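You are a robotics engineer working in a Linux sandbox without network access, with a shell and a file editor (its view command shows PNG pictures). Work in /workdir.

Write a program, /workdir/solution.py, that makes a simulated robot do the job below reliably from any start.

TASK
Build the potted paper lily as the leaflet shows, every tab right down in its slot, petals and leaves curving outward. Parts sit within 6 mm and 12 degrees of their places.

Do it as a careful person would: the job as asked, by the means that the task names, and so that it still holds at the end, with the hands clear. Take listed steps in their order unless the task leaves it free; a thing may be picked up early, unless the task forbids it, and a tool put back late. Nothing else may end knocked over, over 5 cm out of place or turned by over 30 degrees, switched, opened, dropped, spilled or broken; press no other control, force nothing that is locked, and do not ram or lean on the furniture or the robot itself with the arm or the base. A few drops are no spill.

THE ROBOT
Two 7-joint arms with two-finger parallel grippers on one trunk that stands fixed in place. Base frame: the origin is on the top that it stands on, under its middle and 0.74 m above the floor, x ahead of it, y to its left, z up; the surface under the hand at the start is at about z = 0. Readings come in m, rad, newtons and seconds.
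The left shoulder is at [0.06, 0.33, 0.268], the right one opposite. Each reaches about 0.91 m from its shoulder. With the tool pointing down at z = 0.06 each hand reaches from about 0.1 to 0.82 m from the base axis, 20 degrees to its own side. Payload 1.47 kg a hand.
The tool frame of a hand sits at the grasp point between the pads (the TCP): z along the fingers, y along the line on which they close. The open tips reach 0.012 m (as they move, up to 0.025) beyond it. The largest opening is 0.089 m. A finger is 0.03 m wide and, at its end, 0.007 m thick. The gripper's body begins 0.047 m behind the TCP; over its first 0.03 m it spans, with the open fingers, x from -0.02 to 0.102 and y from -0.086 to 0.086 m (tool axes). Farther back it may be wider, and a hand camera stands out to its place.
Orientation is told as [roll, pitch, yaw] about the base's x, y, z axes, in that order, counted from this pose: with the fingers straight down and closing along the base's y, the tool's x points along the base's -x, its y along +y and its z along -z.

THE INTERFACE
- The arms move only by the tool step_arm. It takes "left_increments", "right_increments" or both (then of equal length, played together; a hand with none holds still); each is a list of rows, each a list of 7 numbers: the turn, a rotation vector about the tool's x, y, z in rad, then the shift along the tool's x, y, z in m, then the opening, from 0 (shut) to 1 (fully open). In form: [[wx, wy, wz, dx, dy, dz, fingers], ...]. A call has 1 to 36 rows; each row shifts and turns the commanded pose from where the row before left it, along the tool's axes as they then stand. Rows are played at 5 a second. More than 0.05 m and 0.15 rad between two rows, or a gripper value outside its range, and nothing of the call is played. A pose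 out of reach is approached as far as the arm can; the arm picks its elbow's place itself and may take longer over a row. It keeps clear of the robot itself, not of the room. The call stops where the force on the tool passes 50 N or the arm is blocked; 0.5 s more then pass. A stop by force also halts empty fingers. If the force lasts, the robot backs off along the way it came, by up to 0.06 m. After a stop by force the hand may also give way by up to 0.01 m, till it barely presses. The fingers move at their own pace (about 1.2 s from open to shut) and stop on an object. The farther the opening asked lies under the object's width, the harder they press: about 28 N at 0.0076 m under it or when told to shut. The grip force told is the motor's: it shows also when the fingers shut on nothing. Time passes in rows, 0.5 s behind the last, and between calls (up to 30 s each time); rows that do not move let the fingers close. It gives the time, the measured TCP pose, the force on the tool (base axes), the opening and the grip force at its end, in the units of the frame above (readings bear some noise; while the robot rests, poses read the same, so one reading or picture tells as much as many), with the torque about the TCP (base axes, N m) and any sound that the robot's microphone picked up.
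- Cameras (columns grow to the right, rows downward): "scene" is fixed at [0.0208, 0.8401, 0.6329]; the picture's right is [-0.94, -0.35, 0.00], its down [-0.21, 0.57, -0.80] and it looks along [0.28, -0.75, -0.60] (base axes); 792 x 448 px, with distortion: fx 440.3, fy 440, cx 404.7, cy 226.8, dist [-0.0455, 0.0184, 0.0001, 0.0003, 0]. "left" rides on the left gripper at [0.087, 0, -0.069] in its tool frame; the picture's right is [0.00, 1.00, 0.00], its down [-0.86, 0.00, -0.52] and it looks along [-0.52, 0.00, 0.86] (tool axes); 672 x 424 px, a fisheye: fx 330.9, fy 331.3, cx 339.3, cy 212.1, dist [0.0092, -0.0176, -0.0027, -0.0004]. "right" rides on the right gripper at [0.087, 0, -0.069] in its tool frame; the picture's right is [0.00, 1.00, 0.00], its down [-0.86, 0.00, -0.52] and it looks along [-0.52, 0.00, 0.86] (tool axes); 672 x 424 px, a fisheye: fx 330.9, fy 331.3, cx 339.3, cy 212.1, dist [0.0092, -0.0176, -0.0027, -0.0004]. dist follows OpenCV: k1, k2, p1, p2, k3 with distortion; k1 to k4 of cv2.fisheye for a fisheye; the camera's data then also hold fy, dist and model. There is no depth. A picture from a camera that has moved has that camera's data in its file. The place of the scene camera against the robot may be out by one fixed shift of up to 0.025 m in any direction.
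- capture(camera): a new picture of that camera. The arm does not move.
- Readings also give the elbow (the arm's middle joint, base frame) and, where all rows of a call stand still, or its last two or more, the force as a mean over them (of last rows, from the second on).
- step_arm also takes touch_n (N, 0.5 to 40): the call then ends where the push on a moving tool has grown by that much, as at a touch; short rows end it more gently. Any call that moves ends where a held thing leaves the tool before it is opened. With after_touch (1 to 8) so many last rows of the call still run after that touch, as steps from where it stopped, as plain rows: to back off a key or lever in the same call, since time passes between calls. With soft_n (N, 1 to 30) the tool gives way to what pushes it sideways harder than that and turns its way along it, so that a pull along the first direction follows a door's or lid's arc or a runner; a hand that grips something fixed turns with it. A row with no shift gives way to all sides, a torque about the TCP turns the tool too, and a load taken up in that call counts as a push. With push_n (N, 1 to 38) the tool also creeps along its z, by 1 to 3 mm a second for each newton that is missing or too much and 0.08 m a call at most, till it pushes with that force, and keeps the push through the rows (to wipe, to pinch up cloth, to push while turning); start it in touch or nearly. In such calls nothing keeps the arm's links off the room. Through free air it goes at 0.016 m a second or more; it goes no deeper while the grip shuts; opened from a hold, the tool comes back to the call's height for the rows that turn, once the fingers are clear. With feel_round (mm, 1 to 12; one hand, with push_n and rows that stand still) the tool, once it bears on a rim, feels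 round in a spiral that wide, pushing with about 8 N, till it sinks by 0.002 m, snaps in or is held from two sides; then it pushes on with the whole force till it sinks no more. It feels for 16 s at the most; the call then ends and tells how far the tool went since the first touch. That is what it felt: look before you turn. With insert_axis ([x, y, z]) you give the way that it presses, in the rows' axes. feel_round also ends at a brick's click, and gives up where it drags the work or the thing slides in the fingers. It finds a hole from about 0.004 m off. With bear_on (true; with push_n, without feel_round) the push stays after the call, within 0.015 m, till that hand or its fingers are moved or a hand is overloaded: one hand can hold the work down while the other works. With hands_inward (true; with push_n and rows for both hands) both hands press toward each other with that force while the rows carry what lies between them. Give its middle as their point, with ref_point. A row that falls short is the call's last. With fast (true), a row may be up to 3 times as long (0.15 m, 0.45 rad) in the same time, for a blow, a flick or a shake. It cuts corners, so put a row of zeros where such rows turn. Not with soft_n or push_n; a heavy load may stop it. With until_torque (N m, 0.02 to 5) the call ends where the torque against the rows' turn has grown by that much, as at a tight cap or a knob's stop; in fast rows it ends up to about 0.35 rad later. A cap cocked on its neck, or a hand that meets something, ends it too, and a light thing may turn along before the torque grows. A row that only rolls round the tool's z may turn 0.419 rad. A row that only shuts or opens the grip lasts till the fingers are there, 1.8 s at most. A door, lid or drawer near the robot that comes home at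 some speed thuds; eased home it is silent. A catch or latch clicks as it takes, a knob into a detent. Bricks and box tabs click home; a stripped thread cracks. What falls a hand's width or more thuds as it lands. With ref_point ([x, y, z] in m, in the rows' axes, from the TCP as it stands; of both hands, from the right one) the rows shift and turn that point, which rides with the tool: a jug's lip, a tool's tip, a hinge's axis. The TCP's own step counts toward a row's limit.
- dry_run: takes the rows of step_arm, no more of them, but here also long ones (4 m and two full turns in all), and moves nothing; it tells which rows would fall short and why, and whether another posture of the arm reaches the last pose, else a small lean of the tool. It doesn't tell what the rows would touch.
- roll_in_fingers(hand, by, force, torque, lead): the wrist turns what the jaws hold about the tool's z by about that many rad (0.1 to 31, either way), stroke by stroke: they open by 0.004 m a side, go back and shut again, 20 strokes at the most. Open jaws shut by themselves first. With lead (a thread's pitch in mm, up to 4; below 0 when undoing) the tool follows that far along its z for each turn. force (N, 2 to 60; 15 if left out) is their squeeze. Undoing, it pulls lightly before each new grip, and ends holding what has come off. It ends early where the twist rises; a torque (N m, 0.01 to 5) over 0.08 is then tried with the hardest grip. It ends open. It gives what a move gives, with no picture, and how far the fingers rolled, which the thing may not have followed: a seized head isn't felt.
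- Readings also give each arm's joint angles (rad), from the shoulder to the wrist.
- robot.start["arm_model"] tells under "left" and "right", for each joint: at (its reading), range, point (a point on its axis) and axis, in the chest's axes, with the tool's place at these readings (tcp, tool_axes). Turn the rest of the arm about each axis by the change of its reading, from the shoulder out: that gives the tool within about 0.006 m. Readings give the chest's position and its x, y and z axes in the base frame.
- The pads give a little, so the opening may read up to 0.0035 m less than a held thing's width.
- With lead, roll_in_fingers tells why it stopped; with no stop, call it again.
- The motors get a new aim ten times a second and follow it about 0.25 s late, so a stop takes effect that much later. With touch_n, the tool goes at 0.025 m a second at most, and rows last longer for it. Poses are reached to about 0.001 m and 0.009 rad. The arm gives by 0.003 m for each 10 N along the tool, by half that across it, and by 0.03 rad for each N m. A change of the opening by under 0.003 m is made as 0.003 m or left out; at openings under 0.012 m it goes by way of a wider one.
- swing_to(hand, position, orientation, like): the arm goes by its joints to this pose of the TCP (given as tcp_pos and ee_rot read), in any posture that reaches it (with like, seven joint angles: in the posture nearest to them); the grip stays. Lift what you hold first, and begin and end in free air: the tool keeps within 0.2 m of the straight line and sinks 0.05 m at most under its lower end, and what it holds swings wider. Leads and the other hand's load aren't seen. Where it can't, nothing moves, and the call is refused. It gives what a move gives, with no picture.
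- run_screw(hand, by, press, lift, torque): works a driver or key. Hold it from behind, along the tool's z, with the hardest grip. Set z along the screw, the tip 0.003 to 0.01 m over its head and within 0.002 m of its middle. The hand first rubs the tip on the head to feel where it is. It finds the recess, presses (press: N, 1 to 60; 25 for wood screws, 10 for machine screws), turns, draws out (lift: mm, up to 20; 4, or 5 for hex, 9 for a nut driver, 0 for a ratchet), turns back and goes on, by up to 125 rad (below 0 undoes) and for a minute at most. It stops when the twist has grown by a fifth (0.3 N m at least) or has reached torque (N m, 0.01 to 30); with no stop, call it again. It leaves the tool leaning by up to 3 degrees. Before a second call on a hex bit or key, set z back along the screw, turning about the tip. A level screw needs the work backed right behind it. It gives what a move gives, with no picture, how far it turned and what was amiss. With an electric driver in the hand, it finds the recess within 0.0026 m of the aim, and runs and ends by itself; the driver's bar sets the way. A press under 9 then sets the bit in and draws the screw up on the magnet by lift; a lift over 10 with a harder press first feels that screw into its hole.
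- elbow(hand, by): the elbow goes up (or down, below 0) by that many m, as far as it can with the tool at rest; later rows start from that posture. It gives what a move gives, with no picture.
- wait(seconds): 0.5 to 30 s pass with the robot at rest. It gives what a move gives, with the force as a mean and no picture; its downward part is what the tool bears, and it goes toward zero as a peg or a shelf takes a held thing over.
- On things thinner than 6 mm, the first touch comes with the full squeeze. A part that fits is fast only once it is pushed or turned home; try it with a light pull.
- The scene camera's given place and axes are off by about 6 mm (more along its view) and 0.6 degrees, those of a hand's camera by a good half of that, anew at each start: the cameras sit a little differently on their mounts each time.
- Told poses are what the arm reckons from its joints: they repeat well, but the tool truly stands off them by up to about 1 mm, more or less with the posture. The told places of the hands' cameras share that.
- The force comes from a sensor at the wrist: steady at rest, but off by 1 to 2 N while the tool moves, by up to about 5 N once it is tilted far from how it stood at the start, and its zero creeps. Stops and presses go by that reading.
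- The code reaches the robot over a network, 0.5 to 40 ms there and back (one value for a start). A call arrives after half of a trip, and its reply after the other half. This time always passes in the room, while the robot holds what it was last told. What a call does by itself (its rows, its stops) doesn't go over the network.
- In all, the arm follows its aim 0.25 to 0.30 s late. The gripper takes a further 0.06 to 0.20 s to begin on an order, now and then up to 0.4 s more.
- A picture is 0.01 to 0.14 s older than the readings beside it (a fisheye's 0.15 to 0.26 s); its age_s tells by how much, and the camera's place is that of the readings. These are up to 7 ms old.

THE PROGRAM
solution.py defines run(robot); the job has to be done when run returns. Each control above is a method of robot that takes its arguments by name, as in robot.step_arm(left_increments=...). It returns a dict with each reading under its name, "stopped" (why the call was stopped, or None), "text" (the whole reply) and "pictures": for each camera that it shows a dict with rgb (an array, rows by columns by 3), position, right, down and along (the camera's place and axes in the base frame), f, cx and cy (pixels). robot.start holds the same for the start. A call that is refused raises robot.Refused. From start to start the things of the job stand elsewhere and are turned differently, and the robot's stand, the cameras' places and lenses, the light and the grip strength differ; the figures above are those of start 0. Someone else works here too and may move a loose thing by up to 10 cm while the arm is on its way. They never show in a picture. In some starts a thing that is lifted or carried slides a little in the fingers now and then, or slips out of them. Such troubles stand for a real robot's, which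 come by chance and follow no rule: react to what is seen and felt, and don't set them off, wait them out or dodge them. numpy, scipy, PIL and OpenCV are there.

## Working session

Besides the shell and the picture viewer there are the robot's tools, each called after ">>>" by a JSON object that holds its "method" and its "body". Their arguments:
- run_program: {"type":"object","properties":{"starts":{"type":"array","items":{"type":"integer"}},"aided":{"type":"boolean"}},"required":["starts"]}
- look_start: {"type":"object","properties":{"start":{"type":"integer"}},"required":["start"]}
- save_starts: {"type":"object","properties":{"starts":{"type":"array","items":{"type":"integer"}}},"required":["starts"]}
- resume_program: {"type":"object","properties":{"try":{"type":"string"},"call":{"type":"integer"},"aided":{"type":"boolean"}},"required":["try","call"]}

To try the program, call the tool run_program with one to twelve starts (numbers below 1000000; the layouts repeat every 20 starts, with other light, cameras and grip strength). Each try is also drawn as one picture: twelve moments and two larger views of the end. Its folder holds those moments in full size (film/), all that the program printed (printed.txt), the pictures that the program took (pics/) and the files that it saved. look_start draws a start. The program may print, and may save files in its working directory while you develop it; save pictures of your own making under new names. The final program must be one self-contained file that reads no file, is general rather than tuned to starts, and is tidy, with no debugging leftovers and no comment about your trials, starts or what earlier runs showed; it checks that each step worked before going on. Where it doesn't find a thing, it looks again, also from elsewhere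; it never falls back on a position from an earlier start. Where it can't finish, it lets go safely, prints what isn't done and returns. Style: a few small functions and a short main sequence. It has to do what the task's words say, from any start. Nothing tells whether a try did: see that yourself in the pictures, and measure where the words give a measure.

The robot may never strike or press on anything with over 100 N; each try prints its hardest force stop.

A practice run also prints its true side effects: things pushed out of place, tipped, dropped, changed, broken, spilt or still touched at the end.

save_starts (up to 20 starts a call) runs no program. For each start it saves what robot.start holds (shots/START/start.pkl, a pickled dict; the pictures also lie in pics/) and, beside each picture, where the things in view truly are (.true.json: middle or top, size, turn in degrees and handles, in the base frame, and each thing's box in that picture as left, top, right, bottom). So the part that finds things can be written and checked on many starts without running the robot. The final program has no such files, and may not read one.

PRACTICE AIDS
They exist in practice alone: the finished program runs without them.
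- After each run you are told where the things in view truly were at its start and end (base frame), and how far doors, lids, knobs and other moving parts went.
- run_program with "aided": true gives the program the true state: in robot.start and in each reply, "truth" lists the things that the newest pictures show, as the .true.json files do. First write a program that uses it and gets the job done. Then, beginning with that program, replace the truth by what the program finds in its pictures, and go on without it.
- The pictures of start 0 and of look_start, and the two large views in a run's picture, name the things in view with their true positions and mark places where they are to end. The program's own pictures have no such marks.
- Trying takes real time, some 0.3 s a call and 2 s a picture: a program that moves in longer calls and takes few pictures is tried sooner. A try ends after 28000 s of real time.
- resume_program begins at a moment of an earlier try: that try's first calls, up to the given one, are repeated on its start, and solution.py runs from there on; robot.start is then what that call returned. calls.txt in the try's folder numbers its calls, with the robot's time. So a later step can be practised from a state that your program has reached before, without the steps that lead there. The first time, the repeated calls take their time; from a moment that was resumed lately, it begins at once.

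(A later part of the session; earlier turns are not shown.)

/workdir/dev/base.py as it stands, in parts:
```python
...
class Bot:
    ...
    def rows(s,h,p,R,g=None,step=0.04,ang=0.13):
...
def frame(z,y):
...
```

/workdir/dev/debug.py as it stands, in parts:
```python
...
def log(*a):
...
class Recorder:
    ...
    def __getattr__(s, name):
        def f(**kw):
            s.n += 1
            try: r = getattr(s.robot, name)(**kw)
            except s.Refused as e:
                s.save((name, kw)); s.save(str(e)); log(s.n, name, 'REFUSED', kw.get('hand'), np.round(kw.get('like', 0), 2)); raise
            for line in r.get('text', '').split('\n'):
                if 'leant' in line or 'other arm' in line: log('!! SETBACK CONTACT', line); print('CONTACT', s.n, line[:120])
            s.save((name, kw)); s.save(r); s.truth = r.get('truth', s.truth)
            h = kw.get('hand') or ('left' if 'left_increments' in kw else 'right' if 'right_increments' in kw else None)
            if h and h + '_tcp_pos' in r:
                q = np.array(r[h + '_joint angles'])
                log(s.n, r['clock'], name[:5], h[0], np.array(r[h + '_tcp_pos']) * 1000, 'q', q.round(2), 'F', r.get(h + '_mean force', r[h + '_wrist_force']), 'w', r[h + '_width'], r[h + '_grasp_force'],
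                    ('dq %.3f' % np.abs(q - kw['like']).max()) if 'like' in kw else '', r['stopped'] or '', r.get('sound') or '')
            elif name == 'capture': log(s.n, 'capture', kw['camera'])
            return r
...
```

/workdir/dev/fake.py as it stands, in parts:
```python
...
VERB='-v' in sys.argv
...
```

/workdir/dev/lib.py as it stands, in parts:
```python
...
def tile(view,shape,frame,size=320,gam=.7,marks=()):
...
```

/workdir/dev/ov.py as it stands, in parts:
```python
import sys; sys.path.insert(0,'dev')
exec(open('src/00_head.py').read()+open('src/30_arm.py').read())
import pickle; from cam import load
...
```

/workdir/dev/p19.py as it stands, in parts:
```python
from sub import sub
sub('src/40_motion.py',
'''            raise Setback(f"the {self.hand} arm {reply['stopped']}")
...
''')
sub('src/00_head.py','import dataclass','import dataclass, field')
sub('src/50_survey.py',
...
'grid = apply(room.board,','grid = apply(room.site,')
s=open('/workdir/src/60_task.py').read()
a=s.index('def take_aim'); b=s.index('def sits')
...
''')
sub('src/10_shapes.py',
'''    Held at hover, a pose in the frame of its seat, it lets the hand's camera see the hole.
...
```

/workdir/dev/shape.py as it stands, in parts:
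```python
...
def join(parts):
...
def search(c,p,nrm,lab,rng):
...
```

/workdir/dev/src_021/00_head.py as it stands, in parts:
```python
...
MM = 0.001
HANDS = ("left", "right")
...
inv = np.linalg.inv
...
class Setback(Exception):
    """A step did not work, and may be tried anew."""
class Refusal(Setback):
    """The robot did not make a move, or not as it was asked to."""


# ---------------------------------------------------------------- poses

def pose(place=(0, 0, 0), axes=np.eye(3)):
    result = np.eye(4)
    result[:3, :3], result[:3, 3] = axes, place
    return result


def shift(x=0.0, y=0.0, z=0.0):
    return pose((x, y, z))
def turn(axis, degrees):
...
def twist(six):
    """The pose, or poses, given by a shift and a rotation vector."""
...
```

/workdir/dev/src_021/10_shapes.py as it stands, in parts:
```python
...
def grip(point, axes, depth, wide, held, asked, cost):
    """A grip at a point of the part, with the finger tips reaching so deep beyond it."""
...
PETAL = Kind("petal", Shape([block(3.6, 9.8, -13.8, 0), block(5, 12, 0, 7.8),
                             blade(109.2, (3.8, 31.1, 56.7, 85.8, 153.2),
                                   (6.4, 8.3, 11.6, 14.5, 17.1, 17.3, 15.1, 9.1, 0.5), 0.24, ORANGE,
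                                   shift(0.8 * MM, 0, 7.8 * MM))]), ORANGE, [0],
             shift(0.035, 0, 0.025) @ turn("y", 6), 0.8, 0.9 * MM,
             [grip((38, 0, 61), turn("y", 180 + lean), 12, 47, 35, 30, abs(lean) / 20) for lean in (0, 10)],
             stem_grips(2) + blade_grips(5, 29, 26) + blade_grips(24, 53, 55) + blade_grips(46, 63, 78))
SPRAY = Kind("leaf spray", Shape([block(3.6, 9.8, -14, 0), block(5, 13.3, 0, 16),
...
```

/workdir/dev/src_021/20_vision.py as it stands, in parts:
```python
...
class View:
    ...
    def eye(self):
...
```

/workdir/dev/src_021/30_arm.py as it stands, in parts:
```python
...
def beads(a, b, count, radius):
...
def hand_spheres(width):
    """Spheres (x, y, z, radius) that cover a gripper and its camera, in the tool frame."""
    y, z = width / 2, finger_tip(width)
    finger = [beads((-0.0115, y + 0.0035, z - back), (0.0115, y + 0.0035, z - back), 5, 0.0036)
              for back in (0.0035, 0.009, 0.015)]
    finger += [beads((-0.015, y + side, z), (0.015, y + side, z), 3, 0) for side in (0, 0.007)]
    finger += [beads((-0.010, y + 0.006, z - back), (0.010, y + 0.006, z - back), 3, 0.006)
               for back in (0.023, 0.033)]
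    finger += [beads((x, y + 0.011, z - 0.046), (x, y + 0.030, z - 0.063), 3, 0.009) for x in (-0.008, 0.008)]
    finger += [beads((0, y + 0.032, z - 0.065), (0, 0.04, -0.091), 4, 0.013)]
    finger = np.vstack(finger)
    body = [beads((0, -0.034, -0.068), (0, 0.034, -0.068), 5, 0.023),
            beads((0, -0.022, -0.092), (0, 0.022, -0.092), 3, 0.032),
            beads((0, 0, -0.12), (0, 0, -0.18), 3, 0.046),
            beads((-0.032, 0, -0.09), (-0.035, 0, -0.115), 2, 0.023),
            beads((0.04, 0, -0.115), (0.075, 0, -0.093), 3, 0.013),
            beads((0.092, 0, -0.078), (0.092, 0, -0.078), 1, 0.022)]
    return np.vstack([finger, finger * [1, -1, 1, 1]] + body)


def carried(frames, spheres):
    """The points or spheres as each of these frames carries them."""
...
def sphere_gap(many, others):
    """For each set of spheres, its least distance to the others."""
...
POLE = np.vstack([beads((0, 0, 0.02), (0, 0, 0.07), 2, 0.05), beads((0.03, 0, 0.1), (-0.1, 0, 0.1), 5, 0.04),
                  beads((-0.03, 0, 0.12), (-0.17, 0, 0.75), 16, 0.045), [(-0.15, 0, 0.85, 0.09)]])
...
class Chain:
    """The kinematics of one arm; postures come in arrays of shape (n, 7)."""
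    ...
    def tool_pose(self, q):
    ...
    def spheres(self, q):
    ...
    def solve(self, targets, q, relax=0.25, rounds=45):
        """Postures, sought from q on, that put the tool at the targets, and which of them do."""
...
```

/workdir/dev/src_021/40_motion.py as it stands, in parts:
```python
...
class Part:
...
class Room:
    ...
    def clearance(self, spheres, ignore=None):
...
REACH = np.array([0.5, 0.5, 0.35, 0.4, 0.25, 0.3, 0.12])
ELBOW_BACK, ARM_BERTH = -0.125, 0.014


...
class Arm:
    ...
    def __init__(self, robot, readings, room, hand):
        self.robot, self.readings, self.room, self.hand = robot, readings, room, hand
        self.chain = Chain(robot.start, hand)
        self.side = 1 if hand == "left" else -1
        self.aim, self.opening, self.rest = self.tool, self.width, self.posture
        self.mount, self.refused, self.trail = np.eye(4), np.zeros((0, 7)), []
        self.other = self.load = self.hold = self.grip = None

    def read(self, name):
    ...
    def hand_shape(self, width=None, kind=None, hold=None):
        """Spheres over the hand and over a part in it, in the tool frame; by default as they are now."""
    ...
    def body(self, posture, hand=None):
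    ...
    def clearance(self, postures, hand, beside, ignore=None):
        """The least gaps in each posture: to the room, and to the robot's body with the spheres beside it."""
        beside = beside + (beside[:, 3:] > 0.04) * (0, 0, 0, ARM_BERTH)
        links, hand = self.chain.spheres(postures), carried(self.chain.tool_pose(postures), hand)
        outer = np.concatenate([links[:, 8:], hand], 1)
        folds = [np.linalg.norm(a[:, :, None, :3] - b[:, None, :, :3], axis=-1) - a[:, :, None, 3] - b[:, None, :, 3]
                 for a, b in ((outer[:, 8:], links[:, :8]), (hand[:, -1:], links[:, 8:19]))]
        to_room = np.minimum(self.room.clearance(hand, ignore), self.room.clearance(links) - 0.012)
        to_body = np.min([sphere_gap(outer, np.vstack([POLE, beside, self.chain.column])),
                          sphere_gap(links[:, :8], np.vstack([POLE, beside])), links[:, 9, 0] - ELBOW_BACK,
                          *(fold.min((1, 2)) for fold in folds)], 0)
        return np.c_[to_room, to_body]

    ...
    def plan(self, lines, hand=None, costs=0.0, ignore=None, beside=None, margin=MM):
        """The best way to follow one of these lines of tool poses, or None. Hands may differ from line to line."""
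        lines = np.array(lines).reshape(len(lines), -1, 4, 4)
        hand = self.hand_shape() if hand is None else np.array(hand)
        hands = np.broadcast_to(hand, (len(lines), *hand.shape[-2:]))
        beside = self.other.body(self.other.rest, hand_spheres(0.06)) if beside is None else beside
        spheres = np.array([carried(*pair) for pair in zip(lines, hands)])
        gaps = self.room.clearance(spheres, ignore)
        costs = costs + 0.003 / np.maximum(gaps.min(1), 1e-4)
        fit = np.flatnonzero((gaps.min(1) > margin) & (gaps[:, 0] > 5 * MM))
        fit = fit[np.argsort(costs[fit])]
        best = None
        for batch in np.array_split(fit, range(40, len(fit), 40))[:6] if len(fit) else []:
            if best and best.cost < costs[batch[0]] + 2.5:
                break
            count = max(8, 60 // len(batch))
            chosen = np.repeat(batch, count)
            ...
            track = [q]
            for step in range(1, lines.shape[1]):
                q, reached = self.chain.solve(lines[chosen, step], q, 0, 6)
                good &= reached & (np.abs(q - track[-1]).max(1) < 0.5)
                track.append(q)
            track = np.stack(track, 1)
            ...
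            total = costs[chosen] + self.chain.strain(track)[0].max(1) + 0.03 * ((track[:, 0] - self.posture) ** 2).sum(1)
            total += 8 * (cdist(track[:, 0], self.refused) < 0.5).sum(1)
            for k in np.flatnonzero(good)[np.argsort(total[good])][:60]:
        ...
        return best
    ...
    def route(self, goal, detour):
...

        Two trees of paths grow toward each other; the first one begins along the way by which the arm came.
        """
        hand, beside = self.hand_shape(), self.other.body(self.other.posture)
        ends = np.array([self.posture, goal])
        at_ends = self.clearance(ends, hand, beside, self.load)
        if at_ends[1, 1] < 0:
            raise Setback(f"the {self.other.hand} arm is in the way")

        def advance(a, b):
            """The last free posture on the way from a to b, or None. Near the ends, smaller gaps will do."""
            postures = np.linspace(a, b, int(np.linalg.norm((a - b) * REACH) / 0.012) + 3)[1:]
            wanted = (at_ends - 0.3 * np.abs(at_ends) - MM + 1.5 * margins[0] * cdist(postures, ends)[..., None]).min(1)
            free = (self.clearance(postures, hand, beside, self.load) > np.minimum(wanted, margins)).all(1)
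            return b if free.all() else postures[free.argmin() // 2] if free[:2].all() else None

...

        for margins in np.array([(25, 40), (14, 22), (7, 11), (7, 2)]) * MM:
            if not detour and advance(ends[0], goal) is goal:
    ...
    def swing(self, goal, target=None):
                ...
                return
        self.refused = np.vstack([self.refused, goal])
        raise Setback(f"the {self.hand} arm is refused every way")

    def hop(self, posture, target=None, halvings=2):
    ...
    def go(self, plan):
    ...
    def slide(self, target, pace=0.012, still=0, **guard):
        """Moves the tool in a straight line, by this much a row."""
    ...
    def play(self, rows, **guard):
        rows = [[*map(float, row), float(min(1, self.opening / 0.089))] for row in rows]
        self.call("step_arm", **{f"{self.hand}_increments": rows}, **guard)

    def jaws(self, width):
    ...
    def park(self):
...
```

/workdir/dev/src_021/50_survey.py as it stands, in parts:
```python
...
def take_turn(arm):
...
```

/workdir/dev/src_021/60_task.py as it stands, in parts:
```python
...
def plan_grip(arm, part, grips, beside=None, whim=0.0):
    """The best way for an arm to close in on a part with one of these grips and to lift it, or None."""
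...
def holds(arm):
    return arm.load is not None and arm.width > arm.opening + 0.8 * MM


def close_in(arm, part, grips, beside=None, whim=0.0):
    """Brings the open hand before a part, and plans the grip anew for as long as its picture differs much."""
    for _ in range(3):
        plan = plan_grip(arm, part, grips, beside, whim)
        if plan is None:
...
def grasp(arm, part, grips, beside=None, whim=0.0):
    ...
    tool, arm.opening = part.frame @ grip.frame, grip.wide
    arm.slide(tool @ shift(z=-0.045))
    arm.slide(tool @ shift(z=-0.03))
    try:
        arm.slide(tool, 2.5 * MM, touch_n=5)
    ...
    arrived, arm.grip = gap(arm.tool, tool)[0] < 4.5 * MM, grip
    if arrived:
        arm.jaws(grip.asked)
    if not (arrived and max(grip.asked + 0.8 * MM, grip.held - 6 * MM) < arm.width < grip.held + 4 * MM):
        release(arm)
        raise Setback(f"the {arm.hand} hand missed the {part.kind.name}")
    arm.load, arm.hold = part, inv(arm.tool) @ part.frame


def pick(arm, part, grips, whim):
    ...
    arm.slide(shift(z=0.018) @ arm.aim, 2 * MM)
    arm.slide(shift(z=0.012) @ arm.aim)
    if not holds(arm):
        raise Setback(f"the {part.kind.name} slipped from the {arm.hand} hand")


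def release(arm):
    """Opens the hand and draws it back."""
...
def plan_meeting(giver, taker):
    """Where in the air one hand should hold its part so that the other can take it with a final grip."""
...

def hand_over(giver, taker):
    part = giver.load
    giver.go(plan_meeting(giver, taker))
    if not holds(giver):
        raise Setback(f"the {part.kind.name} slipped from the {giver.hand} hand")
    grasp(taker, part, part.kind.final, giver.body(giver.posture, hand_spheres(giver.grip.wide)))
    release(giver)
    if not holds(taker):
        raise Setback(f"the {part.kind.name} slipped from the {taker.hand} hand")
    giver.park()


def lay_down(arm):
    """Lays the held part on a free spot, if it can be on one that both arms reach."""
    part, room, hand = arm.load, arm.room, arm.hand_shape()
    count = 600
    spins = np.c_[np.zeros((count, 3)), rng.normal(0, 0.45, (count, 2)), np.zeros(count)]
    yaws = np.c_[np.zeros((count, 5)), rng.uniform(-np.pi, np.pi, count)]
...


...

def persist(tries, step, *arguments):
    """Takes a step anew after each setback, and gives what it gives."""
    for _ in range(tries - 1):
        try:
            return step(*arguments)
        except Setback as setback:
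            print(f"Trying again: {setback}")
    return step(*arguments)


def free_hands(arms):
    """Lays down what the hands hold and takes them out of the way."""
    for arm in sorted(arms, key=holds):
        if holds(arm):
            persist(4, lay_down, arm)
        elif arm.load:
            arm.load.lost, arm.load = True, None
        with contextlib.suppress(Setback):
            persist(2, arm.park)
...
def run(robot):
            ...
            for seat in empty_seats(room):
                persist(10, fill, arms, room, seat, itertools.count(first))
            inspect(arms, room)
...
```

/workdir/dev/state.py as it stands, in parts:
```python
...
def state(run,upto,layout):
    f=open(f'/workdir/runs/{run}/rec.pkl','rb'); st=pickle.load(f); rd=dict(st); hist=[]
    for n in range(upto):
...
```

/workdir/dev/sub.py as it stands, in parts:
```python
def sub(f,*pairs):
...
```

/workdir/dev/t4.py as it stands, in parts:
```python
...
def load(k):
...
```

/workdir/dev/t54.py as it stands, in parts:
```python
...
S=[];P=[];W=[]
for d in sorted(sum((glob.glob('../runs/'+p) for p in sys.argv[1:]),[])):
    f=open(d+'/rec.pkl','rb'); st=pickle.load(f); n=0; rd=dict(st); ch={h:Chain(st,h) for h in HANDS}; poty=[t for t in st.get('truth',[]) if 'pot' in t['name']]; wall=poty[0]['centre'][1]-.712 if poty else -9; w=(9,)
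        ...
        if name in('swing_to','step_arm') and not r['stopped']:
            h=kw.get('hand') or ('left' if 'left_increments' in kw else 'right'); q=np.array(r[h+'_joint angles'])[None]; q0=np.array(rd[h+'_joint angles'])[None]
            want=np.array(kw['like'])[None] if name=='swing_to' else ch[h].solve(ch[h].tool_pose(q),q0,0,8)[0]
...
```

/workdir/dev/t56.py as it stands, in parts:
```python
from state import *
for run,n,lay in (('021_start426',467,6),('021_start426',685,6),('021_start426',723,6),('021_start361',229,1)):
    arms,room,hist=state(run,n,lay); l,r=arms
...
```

```bash
cd /workdir/dev; cat > t57.py <<'P'
from state import *
for run,n,lay in (('021_start426',467,6),('021_start426',685,6),('021_start361',229,1)):
    arms,room,hist=state(run,n,lay); l,r=arms
    print(hist[-1][1]['text'][400:].replace('\n',' | '))
    print(len(hist[-1][0][1]['right_increments']),np.sum(hist[-1][0][1]['right_increments'],0))
P
OMP_NUM_THREADS=1 python3 t57.py
cat > t58.py <<'P'
# all step_arm calls that ended > 3 mm short without a stop: model gap hand-to-column
from t38 import *
import re
for d in sorted(sum((glob.glob('../runs/'+p) for p in sys.argv[1:]),[])):
    if not os.path.exists(d+'/rec.pkl'): continue
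    f=open(d+'/rec.pkl','rb'); st=pickle.load(f); n=0; ch={h:Chain(st,h) for h in HANDS}; prev=dict(st); rows=[]
    while True:
        try: c=pickle.load(f); r=pickle.load(f)
        except Exception: break
        n+=1
        if not isinstance(r,dict) or c[0]=='capture': continue
        if c[0]=='step_arm':
            h='left' if 'left_increments' in c[1] else 'right'
            want=np.linalg.norm(np.sum(c[1][h+'_increments'],0)[3:6]); got=np.linalg.norm(np.subtract(r[h+'_tcp_pos'],prev[h+'_tcp_pos']))
            q=np.array(r[h+'_joint angles'])[None]; hs=carried(ch[h].chain if 0 else ch[h].tool_pose(q),hand_spheres(r[h+'_width']))
            g=sphere_gap(hs,ch[h].column)[0]
            if (want-got>.004 and not r['stopped']) or g<.04: rows.append((n,h[0],round(want*1e3),round(got*1e3),'col',round(g*1e3),'SHORT' if want-got>.004 and not r['stopped'] else ''))
        prev.update(r)
    for x in rows: print(d[8:],*x)
P
OMP_NUM_THREADS=1 python3 t58.py '02*' '019*' '018*' | head -120
```

```text
-0.1, 0.0, -0.1] | right_torque: [0.04, -0.04, 0.02] | right_width: 0.026 | right_grasp_force: 0.0 | right_joint angles: [-0.22, 0.042, 0.113, 2.805, -2.695, -0.668, 0.286] | right_elbow: [0.124, -0.3379, 0.559] | right joints allow a turn about the tool's z of: [2.793, 0.0] | chest position: [-0.0002, -0.0, 0.2679] | chest axes: [[1.0, 0.0, 0.0], [0.0, 1.0, 0.0], [0.0, 0.0, 1.0]]
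12 [-0.    -0.    -0.    -0.     0.     0.03   3.506]
rce: [0.0, -0.3, 0.0] | right_torque: [0.08, -0.05, 0.04] | right_width: 0.0255 | right_grasp_force: 0.2 | right_joint angles: [-0.229, 0.344, -0.065, 2.656, -2.653, -0.806, 0.035] | right_elbow: [0.2041, -0.3672, 0.5259] | right joints allow a turn about the tool's z of: [0.0, -0.524] | chest position: [-0.0002, -0.0, 0.2679] | chest axes: [[1.0, 0.0, 0.0], [0.0, 1.0, 0.0], [0.0, 0.0, 1.0]]
13 [-0.     0.     0.     0.    -0.     0.03   3.798]
[0.2, -0.1, -0.4] | right_torque: [0.04, 0.03, -0.02] | right_width: 0.018 | right_grasp_force: 0.2 | right_joint angles: [0.993, -0.354, -1.422, 2.806, 2.658, -0.627, 2.347] | right_elbow: [0.0519, -0.438, 0.545] | right joints allow a turn about the tool's z of: [1.222, -1.047] | chest position: [0.0, 0.0, 0.2681] | chest axes: [[1.0, 0.0, 0.0], [0.0, 1.0, 0.0], [0.0, 0.0, 1.0]]
12 [ 0.    -0.     0.     0.     0.     0.03   2.427]
018_start113 332 r 15 16 col 39 
018_start113 333 r 30 29 col 35 
018_start113 334 r 0 0 col 35 
018_start134 605 r 22 0 col 371 SHORT
018_start134 616 r 8 2 col 373 SHORT
018_start134 620 r 15 0 col 373 SHORT
018_start134 624 r 14 0 col 373 SHORT
018_start134 629 r 16 2 col 355 SHORT
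018_start134 658 r 54 42 col 347 SHORT
018_start134 665 r 17 5 col 351 SHORT
018_start134 672 r 18 6 col 352 SHORT
018_start134 683 r 7 0 col 353 SHORT
018_start134 714 r 29 18 col 374 SHORT
018_start134 721 r 24 13 col 375 SHORT
018_start134 728 r 27 21 col 373 SHORT
018_start134 731 r 32 0 col 372 SHORT
018_start155 305 r 32 1 col 475 SHORT
018_start24 191 l 42 28 col 333 SHORT
018_start24 197 l 28 17 col 319 SHORT
018_start24 201 l 14 0 col 319 SHORT
018_start24 205 l 10 0 col 319 SHORT
018_start24 207 l 10 0 col 319 SHORT
018_start24 312 r 30 25 col 47 SHORT
018_start24 392 l 165 74 col 439 SHORT
018_start24 401 l 8 0 col 408 SHORT
018_start24 407 l 13 8 col 412 SHORT
018_start24 410 l 11 0 col 412 SHORT
018_start24 416 l 16 6 col 412 SHORT
018_start24 519 r 76 67 col 385 SHORT
018_start24 771 l 68 11 col 441 SHORT
018_start24 775 l 10 0 col 441 SHORT
018_start24 779 l 8 0 col 441 SHORT
018_start24 781 l 8 0 col 441 SHORT
018_start68 296 l 39 19 col 370 SHORT
018_start68 300 l 6 2 col 371 SHORT
018_start68 302 l 7 0 col 371 SHORT
018_start68 308 l 32 4 col 373 SHORT
018_start68 313 l 19 7 col 359 SHORT
018_start89 154 r 32 7 col 487 SHORT
019_start47 397 l 32 31 col 21 
020_start102 417 l 18 19 col 40 
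020_start102 418 l 12 12 col 39 
020_start203 478 l 32 32 col 37 
020_start203 479 l 9 10 col 35 
020_start203 480 l 15 15 col 35 
020_start203 481 l 30 30 col 35 
020_start203 482 l 0 0 col 36 
020_start203 483 l 18 19 col 35 
020_start203 484 l 12 12 col 35 
021_start361 226 r 32 32 col 36 
021_start361 227 r 8 8 col 38 
021_start361 228 r 15 15 col 35 
021_start361 229 r 30 20 col 32 SHORT
021_start361 230 r 0 0 col 32 
021_start361 231 r 35 35 col 37 
021_start361 261 r 30 31 col 38 
021_start426 464 r 32 33 col 26 
021_start426 465 r 11 10 col 31 
021_start426 466 r 15 15 col 28 
021_start426 467 r 30 4 col 29 SHORT
021_start426 468 r 0 0 col 29 
021_start426 469 r 35 35 col 34 
021_start426 682 r 32 32 col 33 
021_start426 684 r 15 15 col 36 
021_start426 685 r 30 2 col 36 SHORT
021_start426 686 r 0 0 col 36 
021_start426 721 r 20 19 col 30 
021_start426 722 r 15 15 col 28 
021_start426 723 r 30 1 col 27 SHORT
021_start426 724 r 0 0 col 27 
021_start426 725 r 35 35 col 33 
021_start535 514 l 15 10 col 490 SHORT
```

```bash
cd /workdir/dev; cat > t59.py <<'P'
from t38 import *
import collections
A=[]
for d in sorted(sum((glob.glob('../runs/'+p) for p in sys.argv[1:]),[])):
    if not os.path.exists(d+'/rec.pkl'): continue
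    f=open(d+'/rec.pkl','rb'); st=pickle.load(f); n=0; ch={h:Chain(st,h) for h in HANDS}; prev=dict(st); P=[]; T=0; slips=0
    pot=pickle.load(open(glob.glob(f'/workdir/runs/01[01]_start{int(d.split("start")[1])%20}')[0]+'/room.pkl','rb'))[0][:3,3]
    while True:
        try: c=pickle.load(f); r=pickle.load(f)
        except Exception: break
        if not isinstance(r,dict) or c[0]=='capture': continue
        slips+='left the tool' in (r['stopped'] or '')
        if c[0]=='swing_to':
            h=c[1]['hand']
            if prev[h+'_grasp_force']>3 and prev[h+'_width']>.002:
                q=np.linspace(prev[h+'_joint angles'],r[h+'_joint angles'],int((r['clock']-prev['clock'])*10)+2); P.append(ch[h].tool_pose(q)[:,:3,3]-pot); T+=r['clock']-prev['clock']
        prev.update(r)
    P=np.vstack(P); A.append(P); print(d[8:],'carry s',round(T),'slips',slips,P.min(0),P.max(0))
A=np.vstack(A); print(np.percentile(A,[1,5,25,50,75,95,99],axis=0))
P
OMP_NUM_THREADS=1 python3 t59.py '02*'; cat fake.py; cat all.sh
```

```text
020_start102 carry s 103 slips 0 [-0.284 -0.325  0.06 ] [0.279 0.365 0.507]
020_start129 carry s 47 slips 0 [-0.154 -0.387  0.067] [0.162 0.552 0.474]
020_start203 carry s 100 slips 1 [-0.233 -0.388  0.058] [0.171 0.531 0.548]
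020_start250 carry s 68 slips 0 [-0.185 -0.348  0.062] [0.238 0.472 0.627]
020_start272 carry s 93 slips 0 [-0.209 -0.483  0.062] [0.253 0.386 0.543]
020_start47 carry s 72 slips 0 [-0.262 -0.441  0.061] [0.295 0.63  0.558]
020_start56 carry s 94 slips 0 [-0.214 -0.52   0.059] [0.203 0.584 0.465]
020_start78 carry s 102 slips 0 [-0.185 -0.365  0.059] [0.265 0.991 0.519]
021_start340 carry s 115 slips 2 [-0.229 -0.472  0.06 ] [0.302 0.544 0.612]
021_start361 carry s 125 slips 3 [-0.227 -0.507  0.06 ] [0.241 0.746 0.559]
021_start384 carry s 117 slips 1 [-0.157 -0.629  0.06 ] [0.259 0.722 0.48 ]
021_start405 carry s 75 slips 1 [-0.185 -0.527  0.061] [0.242 0.383 0.395]
021_start426 carry s 119 slips 0 [-0.203 -0.563  0.06 ] [0.307 0.541 0.895]
021_start448 carry s 74 slips 0 [-0.161 -0.498  0.068] [0.226 0.3   0.563]
021_start471 carry s 76 slips 0 [-0.189 -0.339  0.06 ] [0.234 0.597 0.462]
021_start493 carry s 116 slips 0 [-0.181 -0.585  0.061] [0.343 0.546 0.766]
021_start514 carry s 75 slips 0 [-0.267 -0.605  0.059] [0.239 0.372 0.787]
021_start535 carry s 91 slips 1 [-0.202 -0.433  0.067] [0.361 0.777 0.663]
021_start557 carry s 58 slips 0 [-0.153 -0.299  0.063] [0.242 0.71  0.464]
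021_start579 carry s 82 slips 0 [-0.176 -0.425  0.06 ] [0.238 0.45  0.575]
[[-0.242 -0.473  0.067]
 [-0.16  -0.34   0.083]
 [-0.038 -0.162  0.158]
 [ 0.046  0.003  0.229]
 [ 0.119  0.168  0.304]
 [ 0.213  0.433  0.446]
 [ 0.261  0.617  0.568]]
"""Kinematic stand-in for the robot with perfect sight: checks that every layout can be planned."""
import warnings; warnings.simplefilter('ignore')
import sys,glob,pickle,time,traceback; sys.path.insert(0,'/workdir/dev')
for f in sorted(glob.glob('/workdir/src/*.py')): exec(compile(open(f).read(),f,'exec'))
np.set_printoptions(precision=2,suppress=True,linewidth=170)
VERB='-v' in sys.argv
def log(*a):
    if VERB and 'lower' not in a[0]: print(*a)
K={k.name:k for k in (PETAL,SPRAY,STAMEN)}
class Fake:
    class Refused(Exception): pass
    def __init__(s,start): s.start=start; s.swings=0; s.low=1; s.travel=0
    def reply(s,a,q,T,w):
        return {a.hand+'_joint angles':q,a.hand+'_tcp_pos':T[:3,3],a.hand+'_ee_rot':Rotation.from_matrix((T@inv(DOWN))[:3,:3]).as_euler('xyz'),a.hand+'_width':w,a.hand+'_mean force':np.zeros(3),'stopped':None}
    def swing_to(s,hand,position,orientation,like):
        a=s.arms[hand]; s.swings+=1; s.travel+=np.linalg.norm((like-a.posture)*REACH)
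        if VERB: print('  swing',hand,np.array(position),np.array(like))
        return s.reply(a,np.array(like),pose(position,Rotation.from_euler('xyz',orientation).as_matrix())@DOWN,a.width)
    def step_arm(s,**kw):
        hand='left' if 'left_increments' in kw else 'right'; a=s.arms[hand]; q=a.posture; T=a.tool
        for row in kw[hand+'_increments']:
            assert np.linalg.norm(row[:3])<.15 and np.linalg.norm(row[3:6])<.05 and 0<=row[6]<=1,row
            T=T@twist(np.r_[row[3:6],row[:3]])
        assert len(kw[hand+'_increments'])<=36
        q,ok=a.chain.solve(T[None],q[None],0,10); q=q[0]
        if not ok[0] or (np.minimum(q-a.chain.low,a.chain.high-q)<.05).any(): print('   slide trouble',q)
        w=row[6]*.089
        if w<1e-4 or abs(w-.017)<1e-4: w=a.width if a.load else s.held
        elif abs(w-.03)<1e-4: w=.034
        elif abs(w-.063)<1e-4: w=.07
        return s.reply(a,q,T,w)
def refit(room,part,views,*a,**k):
    F.kind=part.kind
    if a: return
    part.frame=part.frame@twist(rng.normal(0,1,6)*np.repeat([.5*MM,.015],3))
def close_in(*a,_f=close_in):
    g=_f(*a); F.held=g.held; return g
def lay_down(arm,_f=lay_down):
    p=arm.load; _f(arm)
    if p.kind is not SPRAY:
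        up=unit([-.17,.96*np.sign(p.frame[2,1]),.22]) if p.kind is PETAL else unit(np.r_[p.frame[2,:2],.1]); m=p.middle; was=p.frame[2,:3]
        R=Rotation.align_vectors([[0,0,1]],[p.frame[:3,:3]@up])[0].as_matrix()@p.frame[:3,:3]; loc=apply(inv(board),m); on=abs(loc[0]-.045)<.15 and abs(loc[1])<.37
        p.frame=pose([m[0],m[1],(.0135 if p.kind is PETAL else .011)+.008*on],R)@shift(*-p.kind.shape.middle); print('   laid',m,was)
def spot_hole(v,f,*a): return f[:3,3]
def lower(arm,seated): arm.slide(seated); return True
def survey(arms,room,views=()):
    if not room.parts: room.parts=[Part(K[n],f) for n,f in parts]
    room.floor=0
def get_bearings(arms,room):
    F.arms={a.hand:a for a in arms}; room.pot,room.board=pot,board; room.site=board; room.floor=0
    for a in arms: r=a.rest=find_rest(a); F_.update(a=a); a.readings.update(F.reply(a,r,a.chain.tool_pose(r)[0],.089)); a.aim=a.tool
F_={}
_route=Arm.route
def route(s,goal,detour):
    try: return _route(s,goal,detour)
    except Setback:
        hand,beside=s.hand_shape(),s.other.body(s.other.posture); Q=np.linspace(s.posture,goal,12)
        print('   no route',s.hand,s.posture,goal,(s.clearance(Q,hand,beside,s.load)[[0,-1]]*1000).ravel(), s.tool[:3,3],s.chain.tool_pose(goal)[0,:3,3]); raise
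Arm.route=route
def free_hands(arms,_f=free_hands):
    F.fails=getattr(F,'fails',0)+1
    if F.fails>4 and '-k' not in sys.argv: raise KeyboardInterrupt
    _f(arms)

Arm.snap=lambda s:None
_ch=choose
def choose(a,r,s):
    x=_ch(a,r,s); log('chosen',s.name,x[0].middle,x[1].hand,x[2].hand); return x
for k in [int(x) for x in sys.argv[1:] if x[0]!='-'] or range(20):
    d=glob.glob(f'/workdir/runs/01[01]_start{k}')[0]; pot,board,parts,rests,mounts=pickle.load(open(d+'/room.pkl','rb'))
    if k==3: parts.append(('stamen bunch',shift(.457,.19,.02)@turn('z',101)@turn('y',84)@shift(*-STAMEN.shape.middle)))
    F=Fake(pickle.load(open(d+'/rec.pkl','rb'))); t=time.time(); print('== start',k); 
    try: run(F)
    except KeyboardInterrupt: print('   ABORT')
    print('   swings',F.swings,'travel %.1f'%F.travel,'time %.0f'%(time.time()-t),flush=True)
#!/bin/bash
# dev/all.sh [starts]: the fake robot on two CPUs
cd /workdir; export OMP_NUM_THREADS=1
rm -f /tmp/fake_*.txt
for k in ${@:-$(seq 0 19)}; do echo $k; done | xargs -P2 -I{} sh -c 'timeout 400 python3 dev/fake.py {} > /tmp/fake_{}.txt 2>&1'
for k in ${@:-$(seq 0 19)}; do grep -v "is built" /tmp/fake_$k.txt | cut -c1-200 | head -14 | tr '\n' '|'; echo; done
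```

```bash
cd /workdir/dev; cat > e_tmp.py <<'P'
from sub import sub
sub('src/30_arm.py','''    finger += [beads((0, y + 0.032, z - 0.065), (0, 0.04, -0.091), 4, 0.013)]
''','''    finger += [beads((-0.007, y + 0.032, z - 0.065), (0.007, y + 0.032, z - 0.065), 2, 0.013),
               beads((0, y + 0.032, z - 0.065), (0, 0.04, -0.091), 4, 0.013)[1:]]
''')
sub('src/40_motion.py','''        beside = beside + (beside[:, 3:] > 0.04) * (0, 0, 0, ARM_BERTH)
''','''        beside, column = (spheres + (spheres[:, 3:] > 0.04) * (0, 0, 0, ARM_BERTH) for spheres in (beside, self.chain.column))
''','np.vstack([POLE, beside, self.chain.column])','np.vstack([POLE, beside, column])',
'''        gaps = self.room.clearance(spheres, ignore)
        costs''','''        gaps = self.room.clearance(np.concatenate([spheres, (spheres[:, 1:] + spheres[:, :-1]) / 2], 1), ignore)
        costs''',
'''        Two trees of paths grow toward each other; the first one begins along the way by which the arm came.
        """
        hand, beside = self.hand_shape(), self.other.body(self.other.posture)
        ends = np.array([self.posture, goal])
        at_ends = self.clearance(ends, hand, beside, self.load)
''','''        Two trees of paths grow toward each other; the first one begins along the way by which the arm came.
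        A part is carried low over the middle of the table, if that can be done.
        """
        hand, beside = self.hand_shape(), self.other.body(self.other.posture)

        def gaps(postures):
            inside = np.ones(len(postures))
            if self.load:
                inside = (CARRY_SPACE - np.abs(self.chain.tool_pose(postures)[:, :3, 3] - self.room.site[:3, 3])).min(1)
            return np.c_[self.clearance(postures, hand, beside, self.load), inside]

        ends = np.array([self.posture, goal])
        at_ends = gaps(ends)
''','''free = (self.clearance(postures, hand, beside, self.load) > np.minimum(wanted, margins)).all(1)''','''free = (gaps(postures) > np.minimum(wanted, margins)).all(1)''',
'''np.array([(25, 40), (14, 22), (7, 11), (7, 2)]) * MM''','''np.array([(25, 40, 0), (14, 22, -60), (14, 22, -np.inf), (7, 11, -np.inf), (7, 2, -np.inf)]) * MM''',
'''ELBOW_BACK, ARM_BERTH = -0.125, 0.014
''','''CARRY_SPACE = np.array([0.22, 0.45, 0.38])
ELBOW_BACK, ARM_BERTH = -0.125, 0.014
''')
sub('src/60_task.py','''    arm.slide(tool @ shift(z=-0.045))
    arm.slide(tool @ shift(z=-0.03))
''','''    arm.slide(tool @ shift(z=-0.045))
''','''    if arrived:
        arm.jaws(grip.asked)
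''','''    if arrived:
        arm.jaws(grip.asked)
    else:
        arm.shun(arm.posture)
''')
sub('src/40_motion.py','''        self.refused = np.vstack([self.refused, goal])
        raise Setback(f"the {self.hand} arm is refused every way")
''','''        self.shun(goal)
        raise Setback(f"the {self.hand} arm is refused every way")

    def shun(self, posture):
        """Makes plans avoid a posture that has not worked."""
        self.shunned = np.vstack([self.shunned, posture])
''','self.mount, self.refused, self.trail','self.mount, self.shunned, self.trail','cdist(track[:, 0], self.refused)','cdist(track[:, 0], self.shunned)')
sub('dev/fake.py','''        if VERB: print('  swing\'''','''        if a.load: s.carry.append(a.chain.tool_pose(np.linspace(a.posture,like,int(np.linalg.norm((like-a.posture)*REACH)/.02)+2))[:,:3,3]-pot[:3,3])
        if VERB: print('  swing\'''','s.travel=0','s.travel=0; s.carry=[]',"""    print('   swings',""","""    P=np.vstack(F.carry); print('   carry',len(P),P.min(0),P.max(0),'out %.2f'%(np.abs(P)>(.25,.5,.42)).any(1).mean())
    print('   swings',""")
P
cat sub.py; python3 e_tmp.py; ./build.sh dev/debug.py; time ./all.sh 0 1 3 6 15 18
```

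```text
def sub(f,*pairs):
    f='/workdir/'+f; s=open(f).read()
    for a,b in zip(pairs[::2],pairs[1::2]):
        assert s.count(a)==1,(f,a,s.count(a)); s=s.replace(a,b)
    open(f,'w').write(s)
1651 solution.py
== start 0|   carry 605 [-0.2  -0.41  0.06] [0.22 0.42 0.37] out 0.00|   swings 107 travel 38.3 time 66|
== start 1|Trying again: the left hand cannot get at the petal|Trying again: the petal has to be laid where it can be taken better|   laid [0.18 0.1  0.03] [ 0.32 -0.91 -0.25]|   carry 616 [-0.15 -0.45  0.06] [0.2  0.3  0.38] out 0.00|   swings 101 travel 33.7 time 110|
== start 3|   carry 587 [-0.23 -0.37  0.06] [0.16 0.43 0.57] out 0.07|   swings 107 travel 37.5 time 112|
== start 6|   carry 596 [-0.18 -0.39  0.06] [0.21 0.43 0.36] out 0.00|   swings 110 travel 40.1 time 78|
== start 15|Trying again: the left hand cannot set the petal at 0 degrees as it holds it|   laid [0.42 0.04 0.07] [ 0.13 -0.08  0.99]|Trying again: the petal has to be laid where it can be taken better|   laid [ 0.45 -0.08  0.03] [ 0.04  0.99 -0.12]|   carry 675 [-0.18 -0.44  0.07] [0.21 0.45 0.34] out 0.00|   swings 125 travel 43.6 time 114|
== start 18|Trying again: the right hand cannot get at the petal|Trying again: the left hand cannot get at the petal|Trying again: the left hand cannot get at the petal|Trying again: the right hand cannot get at the petal|Trying again: the petal has to be laid where it can be taken better|   ABORT|   carry 538 [-0.18 -0.42  0.06] [0.22 0.53 0.34] out 0.01|   swings 81 travel 30.6 time 190|
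real	6m20.615s
user	10m15.063s
sys	0m47.403s
```

```bash
cd /workdir; export OMP_NUM_THREADS=1; (timeout 550 python3 dev/fake.py 18 -v -k | grep -v "  swing " > /tmp/a18.txt &  timeout 550 python3 dev/fake.py 15 -v -k | grep -v "  swing " > /tmp/a15.txt; wait); cat /tmp/a18.txt /tmp/a15.txt
```

```text
== start 18
chosen leaf spray [ 0.41 -0.4   0.05] right right
chosen stamen bunch [ 0.42 -0.15  0.02] right right
chosen petal at 0 degrees [ 0.29 -0.38  0.07] right right
Trying again: the right hand cannot get at the petal
chosen petal at 0 degrees [0.29 0.   0.07] right right
chosen petal at 120 degrees [0.2  0.22 0.01] left right
chosen petal at 240 degrees [ 0.13 -0.5   0.01] left right
chosen petal at 60 degrees [ 0.14 -0.07  0.01] right left
chosen petal at 180 degrees [ 0.29 -0.38  0.07] left left
Trying again: the left hand cannot get at the petal
chosen petal at 180 degrees [ 0.29 -0.38  0.07] right left
Trying again: the left hand cannot get at the petal
chosen petal at 180 degrees [ 0.29 -0.38  0.07] left right
Trying again: the right hand cannot get at the petal
chosen petal at 180 degrees [ 0.29 -0.45  0.07] right right
chosen petal at 300 degrees [ 0.29 -0.38  0.07] right right
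Trying again: the petal has to be laid where it can be taken better
   laid [0.19 0.03 0.03] [ 0.27 -0.9  -0.34]
chosen petal at 300 degrees [0.19 0.03 0.01] right left
The lily is built.
   carry 758 [-0.18 -0.45  0.06] [0.22 0.53 0.37] out 0.01
   swings 121 travel 45.7 time 179
== start 15
chosen leaf spray [ 0.36 -0.25  0.05] right right
chosen stamen bunch [0.41 0.06 0.02] left left
chosen petal at 0 degrees [0.24 0.08 0.07] left left
Trying again: the left hand cannot set the petal at 0 degrees as it holds it
   laid [0.42 0.04 0.07] [ 0.13 -0.08  0.99]
chosen petal at 0 degrees [ 0.24 -0.24  0.07] right right
chosen petal at 120 degrees [ 0.06 -0.47  0.01] left right
Trying again: the petal has to be laid where it can be taken better
   laid [ 0.45 -0.08  0.03] [ 0.04  0.99 -0.12]
chosen petal at 120 degrees [0.24 0.23 0.07] left left
chosen petal at 240 degrees [ 0.45 -0.08  0.02] right left
chosen petal at 60 degrees [ 0.13 -0.15  0.02] right left
chosen petal at 180 degrees [0.42 0.04 0.02] left right
chosen petal at 300 degrees [0.24 0.15 0.07] right right
The lily is built.
   carry 675 [-0.18 -0.44  0.07] [0.21 0.45 0.34] out 0.00
   swings 125 travel 43.6 time 112
```

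```bash
cd /workdir/dev; cat > t60.py <<'P'
from state import *
import re
def load(run):
    C=[]; f=open(f'/workdir/runs/{run}/refits.pkl','rb')
    while True:
        try: C.append(pickle.load(f))
        except EOFError: break
    return C
for run in sorted(os.path.basename(p) for p in glob.glob('../runs/02[01]_*')):
    L=open(f'/workdir/runs/{run}/log.txt').read().split('\n')
    for i,line in enumerate(L):
        if 'cannot get at' in line and 'refit' in L[i-1] and 'grasped' in ''.join(L[i-25:i]):
            n=int(L[i-2].split()[0]); m=re.search(r'moved \[(.*?)\] \[(.*?)\]',L[i-1]); six=np.r_[np.array(m.group(1).split(),float)/1000,np.radians(np.array(m.group(2).split(),float))]
            arms,room,hist=state(run,n,int(run.split('start')[1])%20); c=[c for c in load(run) if c['n']<=n][-1]
            taker=arms[0] if 'left' in line else arms[1]; giver=taker.other
            fr=c['prior']@twist(six); gl=[l for l in L[i-25:i] if 'grasped' in l][-1]
            wide=.026 if '29.' in gl or '53.' in gl else .018
            out=[]
            for F in (c['prior'],fr):
              for g in PETAL.final[:2]:
                tools=F@g.frame@np.array([shift(z=-.055),shift(z=-.025),np.eye(4)]); 
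                out.append((sphere_gap(carried(tools,hand_spheres(g.wide)),carried(giver.tool,hand_spheres(wide))).min()*1000).round())
            q,ok=taker.chain.solve(tools,np.tile(taker.posture,(3,1)),0,10)
            print(run,n,gl.strip(),out,ok,(taker.clearance(q,hand_spheres(.047),giver.body(giver.posture,hand_spheres(wide))).min(0)*1000).round(),np.minimum(q-taker.chain.low,taker.chain.high-q).min(0).round(2), bool(plan_grip(taker,Part(PETAL,fr),PETAL.final,giver.body(giver.posture,hand_spheres(wide)))))
P
OMP_NUM_THREADS=1 python3 t60.py
```

```text
021_start340 466 grasped left petal at [0. 0. 3.] w 0.0056 [np.float64(45.0), np.float64(48.0), np.float64(45.0), np.float64(48.0)] [ True  True  True] [-15.  47.] [2.66 1.37 2.85 1.1  1.64 1.63 1.84] False
021_start361 275 grasped right petal at [ 5.  1. 29.] w 0.006 [np.float64(16.0), np.float64(12.0), np.float64(7.0), np.float64(7.0)] [ True  True  True] [198. -27.] [2.86 1.04 2.8  0.4  2.03 2.08 3.02] False
021_start426 187 grasped left petal at [ 5.  1. 29.] w 0.006 [np.float64(16.0), np.float64(13.0), np.float64(10.0), np.float64(9.0)] [ True  True  True] [135.   9.] [2.68 1.87 2.75 0.9  2.36 1.75 0.06] False
021_start426 422 grasped left petal at [-0.  2. -2.] w 0.0055 [np.float64(29.0), np.float64(31.0), np.float64(27.0), np.float64(29.0)] [ True  True  True] [ 0. 29.] [2.63 1.93 2.88 0.71 2.21 1.57 1.33] False
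021_start493 245 grasped left petal at [ 5.  1. 29.] w 0.0052 [np.float64(17.0), np.float64(20.0), np.float64(19.0), np.float64(21.0)] [ True  True  True] [-16.  21.] [2.62 1.74 2.81 0.73 1.85 1.45 0.78] True
```

```bash
cd /workdir/dev; cat > e_tmp.py <<'P'
from sub import sub
sub('src/60_task.py','''    return arm.load is not None and arm.width > arm.opening + 0.8 * MM
''','''    return arm.load is not None and arm.width > arm.opening + 0.8 * MM


def check_hold(arm):
    if not holds(arm):
        raise Setback(f"the {arm.load.kind.name} slipped from the {arm.hand} hand")
''','''    arm.slide(shift(z=0.012) @ arm.aim)
    if not holds(arm):
        raise Setback(f"the {part.kind.name} slipped from the {arm.hand} hand")
''','''    arm.slide(shift(z=0.012) @ arm.aim)
    check_hold(arm)
''','''def hand_over(giver, taker):
    part = giver.load
    giver.go(plan_meeting(giver, taker))
    if not holds(giver):
        raise Setback(f"the {part.kind.name} slipped from the {giver.hand} hand")
    grasp(taker, part, part.kind.final, giver.body(giver.posture, hand_spheres(giver.grip.wide)))
    release(giver)
    if not holds(taker):
        raise Setback(f"the {part.kind.name} slipped from the {taker.hand} hand")
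    giver.park()
''','''def meet(giver, taker):
    """Holds the part out and has the other hand grip it, too; that hand's pictures show how it is held."""
    part = giver.load
    check_hold(giver)
    take_turn(giver).go(plan_meeting(giver, taker))
    check_hold(giver)
    try:
        grasp(taker, part, part.kind.final, giver.body(giver.posture, hand_spheres(giver.grip.wide)))
    finally:
        giver.hold = inv(giver.tool) @ part.frame


def hand_over(giver, taker):
    persist(2, meet, giver, taker)
    release(giver)
    check_hold(taker)
    giver.park()
''','''    part, room, hand = arm.load, arm.room, arm.hand_shape()
    count = 600
''','''    part, room, hand, count = arm.load, arm.room, arm.hand_shape(), 600
    if not holds(arm):
        part.lost, arm.load = True, None
        return
''','''        if holds(arm):
            persist(4, lay_down, arm)
        elif arm.load:
            arm.load.lost, arm.load = True, None
''','''        if arm.load:
            persist(4, lay_down, arm)
''','''def persist(tries, step, *arguments):
    """Takes a step anew after each setback, and gives what it gives."""
    for _ in range(tries - 1):
        try:
            return step(*arguments)
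        except Setback as setback:
            print(f"Trying again: {setback}")
    return step(*arguments)


''','','persist(10, fill','persist(14, fill')
sub('src/00_head.py','''    """The robot did not make a move, or not as it was asked to."""
''','''    """The robot did not make a move, or not as it was asked to."""


def persist(tries, step, *arguments):
    """Takes a step anew after each setback, and gives what it gives."""
    for _ in range(tries - 1):
        try:
            return step(*arguments)
        except Setback as setback:
            print(f"Trying again: {setback}")
    return step(*arguments)
''')
sub('src/10_shapes.py','''             [grip((38, 0, 61), turn("y", 180 + lean), 12, 47, 35, 30, abs(lean) / 20) for lean in (0, 10)],
''','''             [grip((38, 0, 61), turn("y", 180 + lean), 12, wide, 35, 30, lean / 20 + (47 - wide) / 2)
              for wide in (47, 43) for lean in (0, 10)],
''')
P
python3 e_tmp.py; ./build.sh dev/debug.py; time ./all.sh 1 15 18 4 9 12
```

```text
1663 solution.py
== start 1|Trying again: the left hand cannot get at the petal|Trying again: the petal has to be laid where it can be taken better|   laid [0.36 0.11 0.03] [ 0.07 -0.96  0.26]|   carry 487 [-0.16 -0.43  0.06] [0.21 0.42 0.37] out 0.00|   swings 93 travel 32.3 time 134|
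== start 15|Trying again: the left hand cannot set the petal at 0 degrees as it holds it|   laid [0.42 0.   0.05] [-0.4  -0.36  0.84]|Trying again: the petal has to be laid where it can be taken better|   laid [ 0.44 -0.02  0.04] [0.57 0.81 0.12]|   carry 601 [-0.18 -0.44  0.07] [0.22 0.37 0.36] out 0.00|   swings 115 travel 40.3 time 107|
== start 18|   carry 579 [-0.18 -0.45  0.06] [0.22 0.52 0.37] out 0.01|   swings 111 travel 39.8 time 103|
== start 4|Trying again: the petal has to be laid where it can be taken better|   laid [0.41 0.03 0.04] [0.61 0.79 0.08]|Trying again: the left hand cannot get at the petal|Trying again: the right hand cannot get at the petal|Trying again: the right hand cannot get at the petal|Trying again: the left hand cannot get at the petal|   ABORT|   carry 292 [-0.15 -0.41  0.06] [0.21 0.23 0.33] out 0.00|   swings 61 travel 22.4 time 164|
== start 9|   carry 527 [-0.16 -0.44  0.07] [0.26 0.3  0.48] out 0.06|   swings 89 travel 32.5 time 96|
== start 12|   carry 664 [-0.2  -0.4   0.06] [0.26 0.39 0.44] out 0.04|   swings 97 travel 34.7 time 107|
real	6m47.673s
user	10m51.360s
sys	0m52.673s
```

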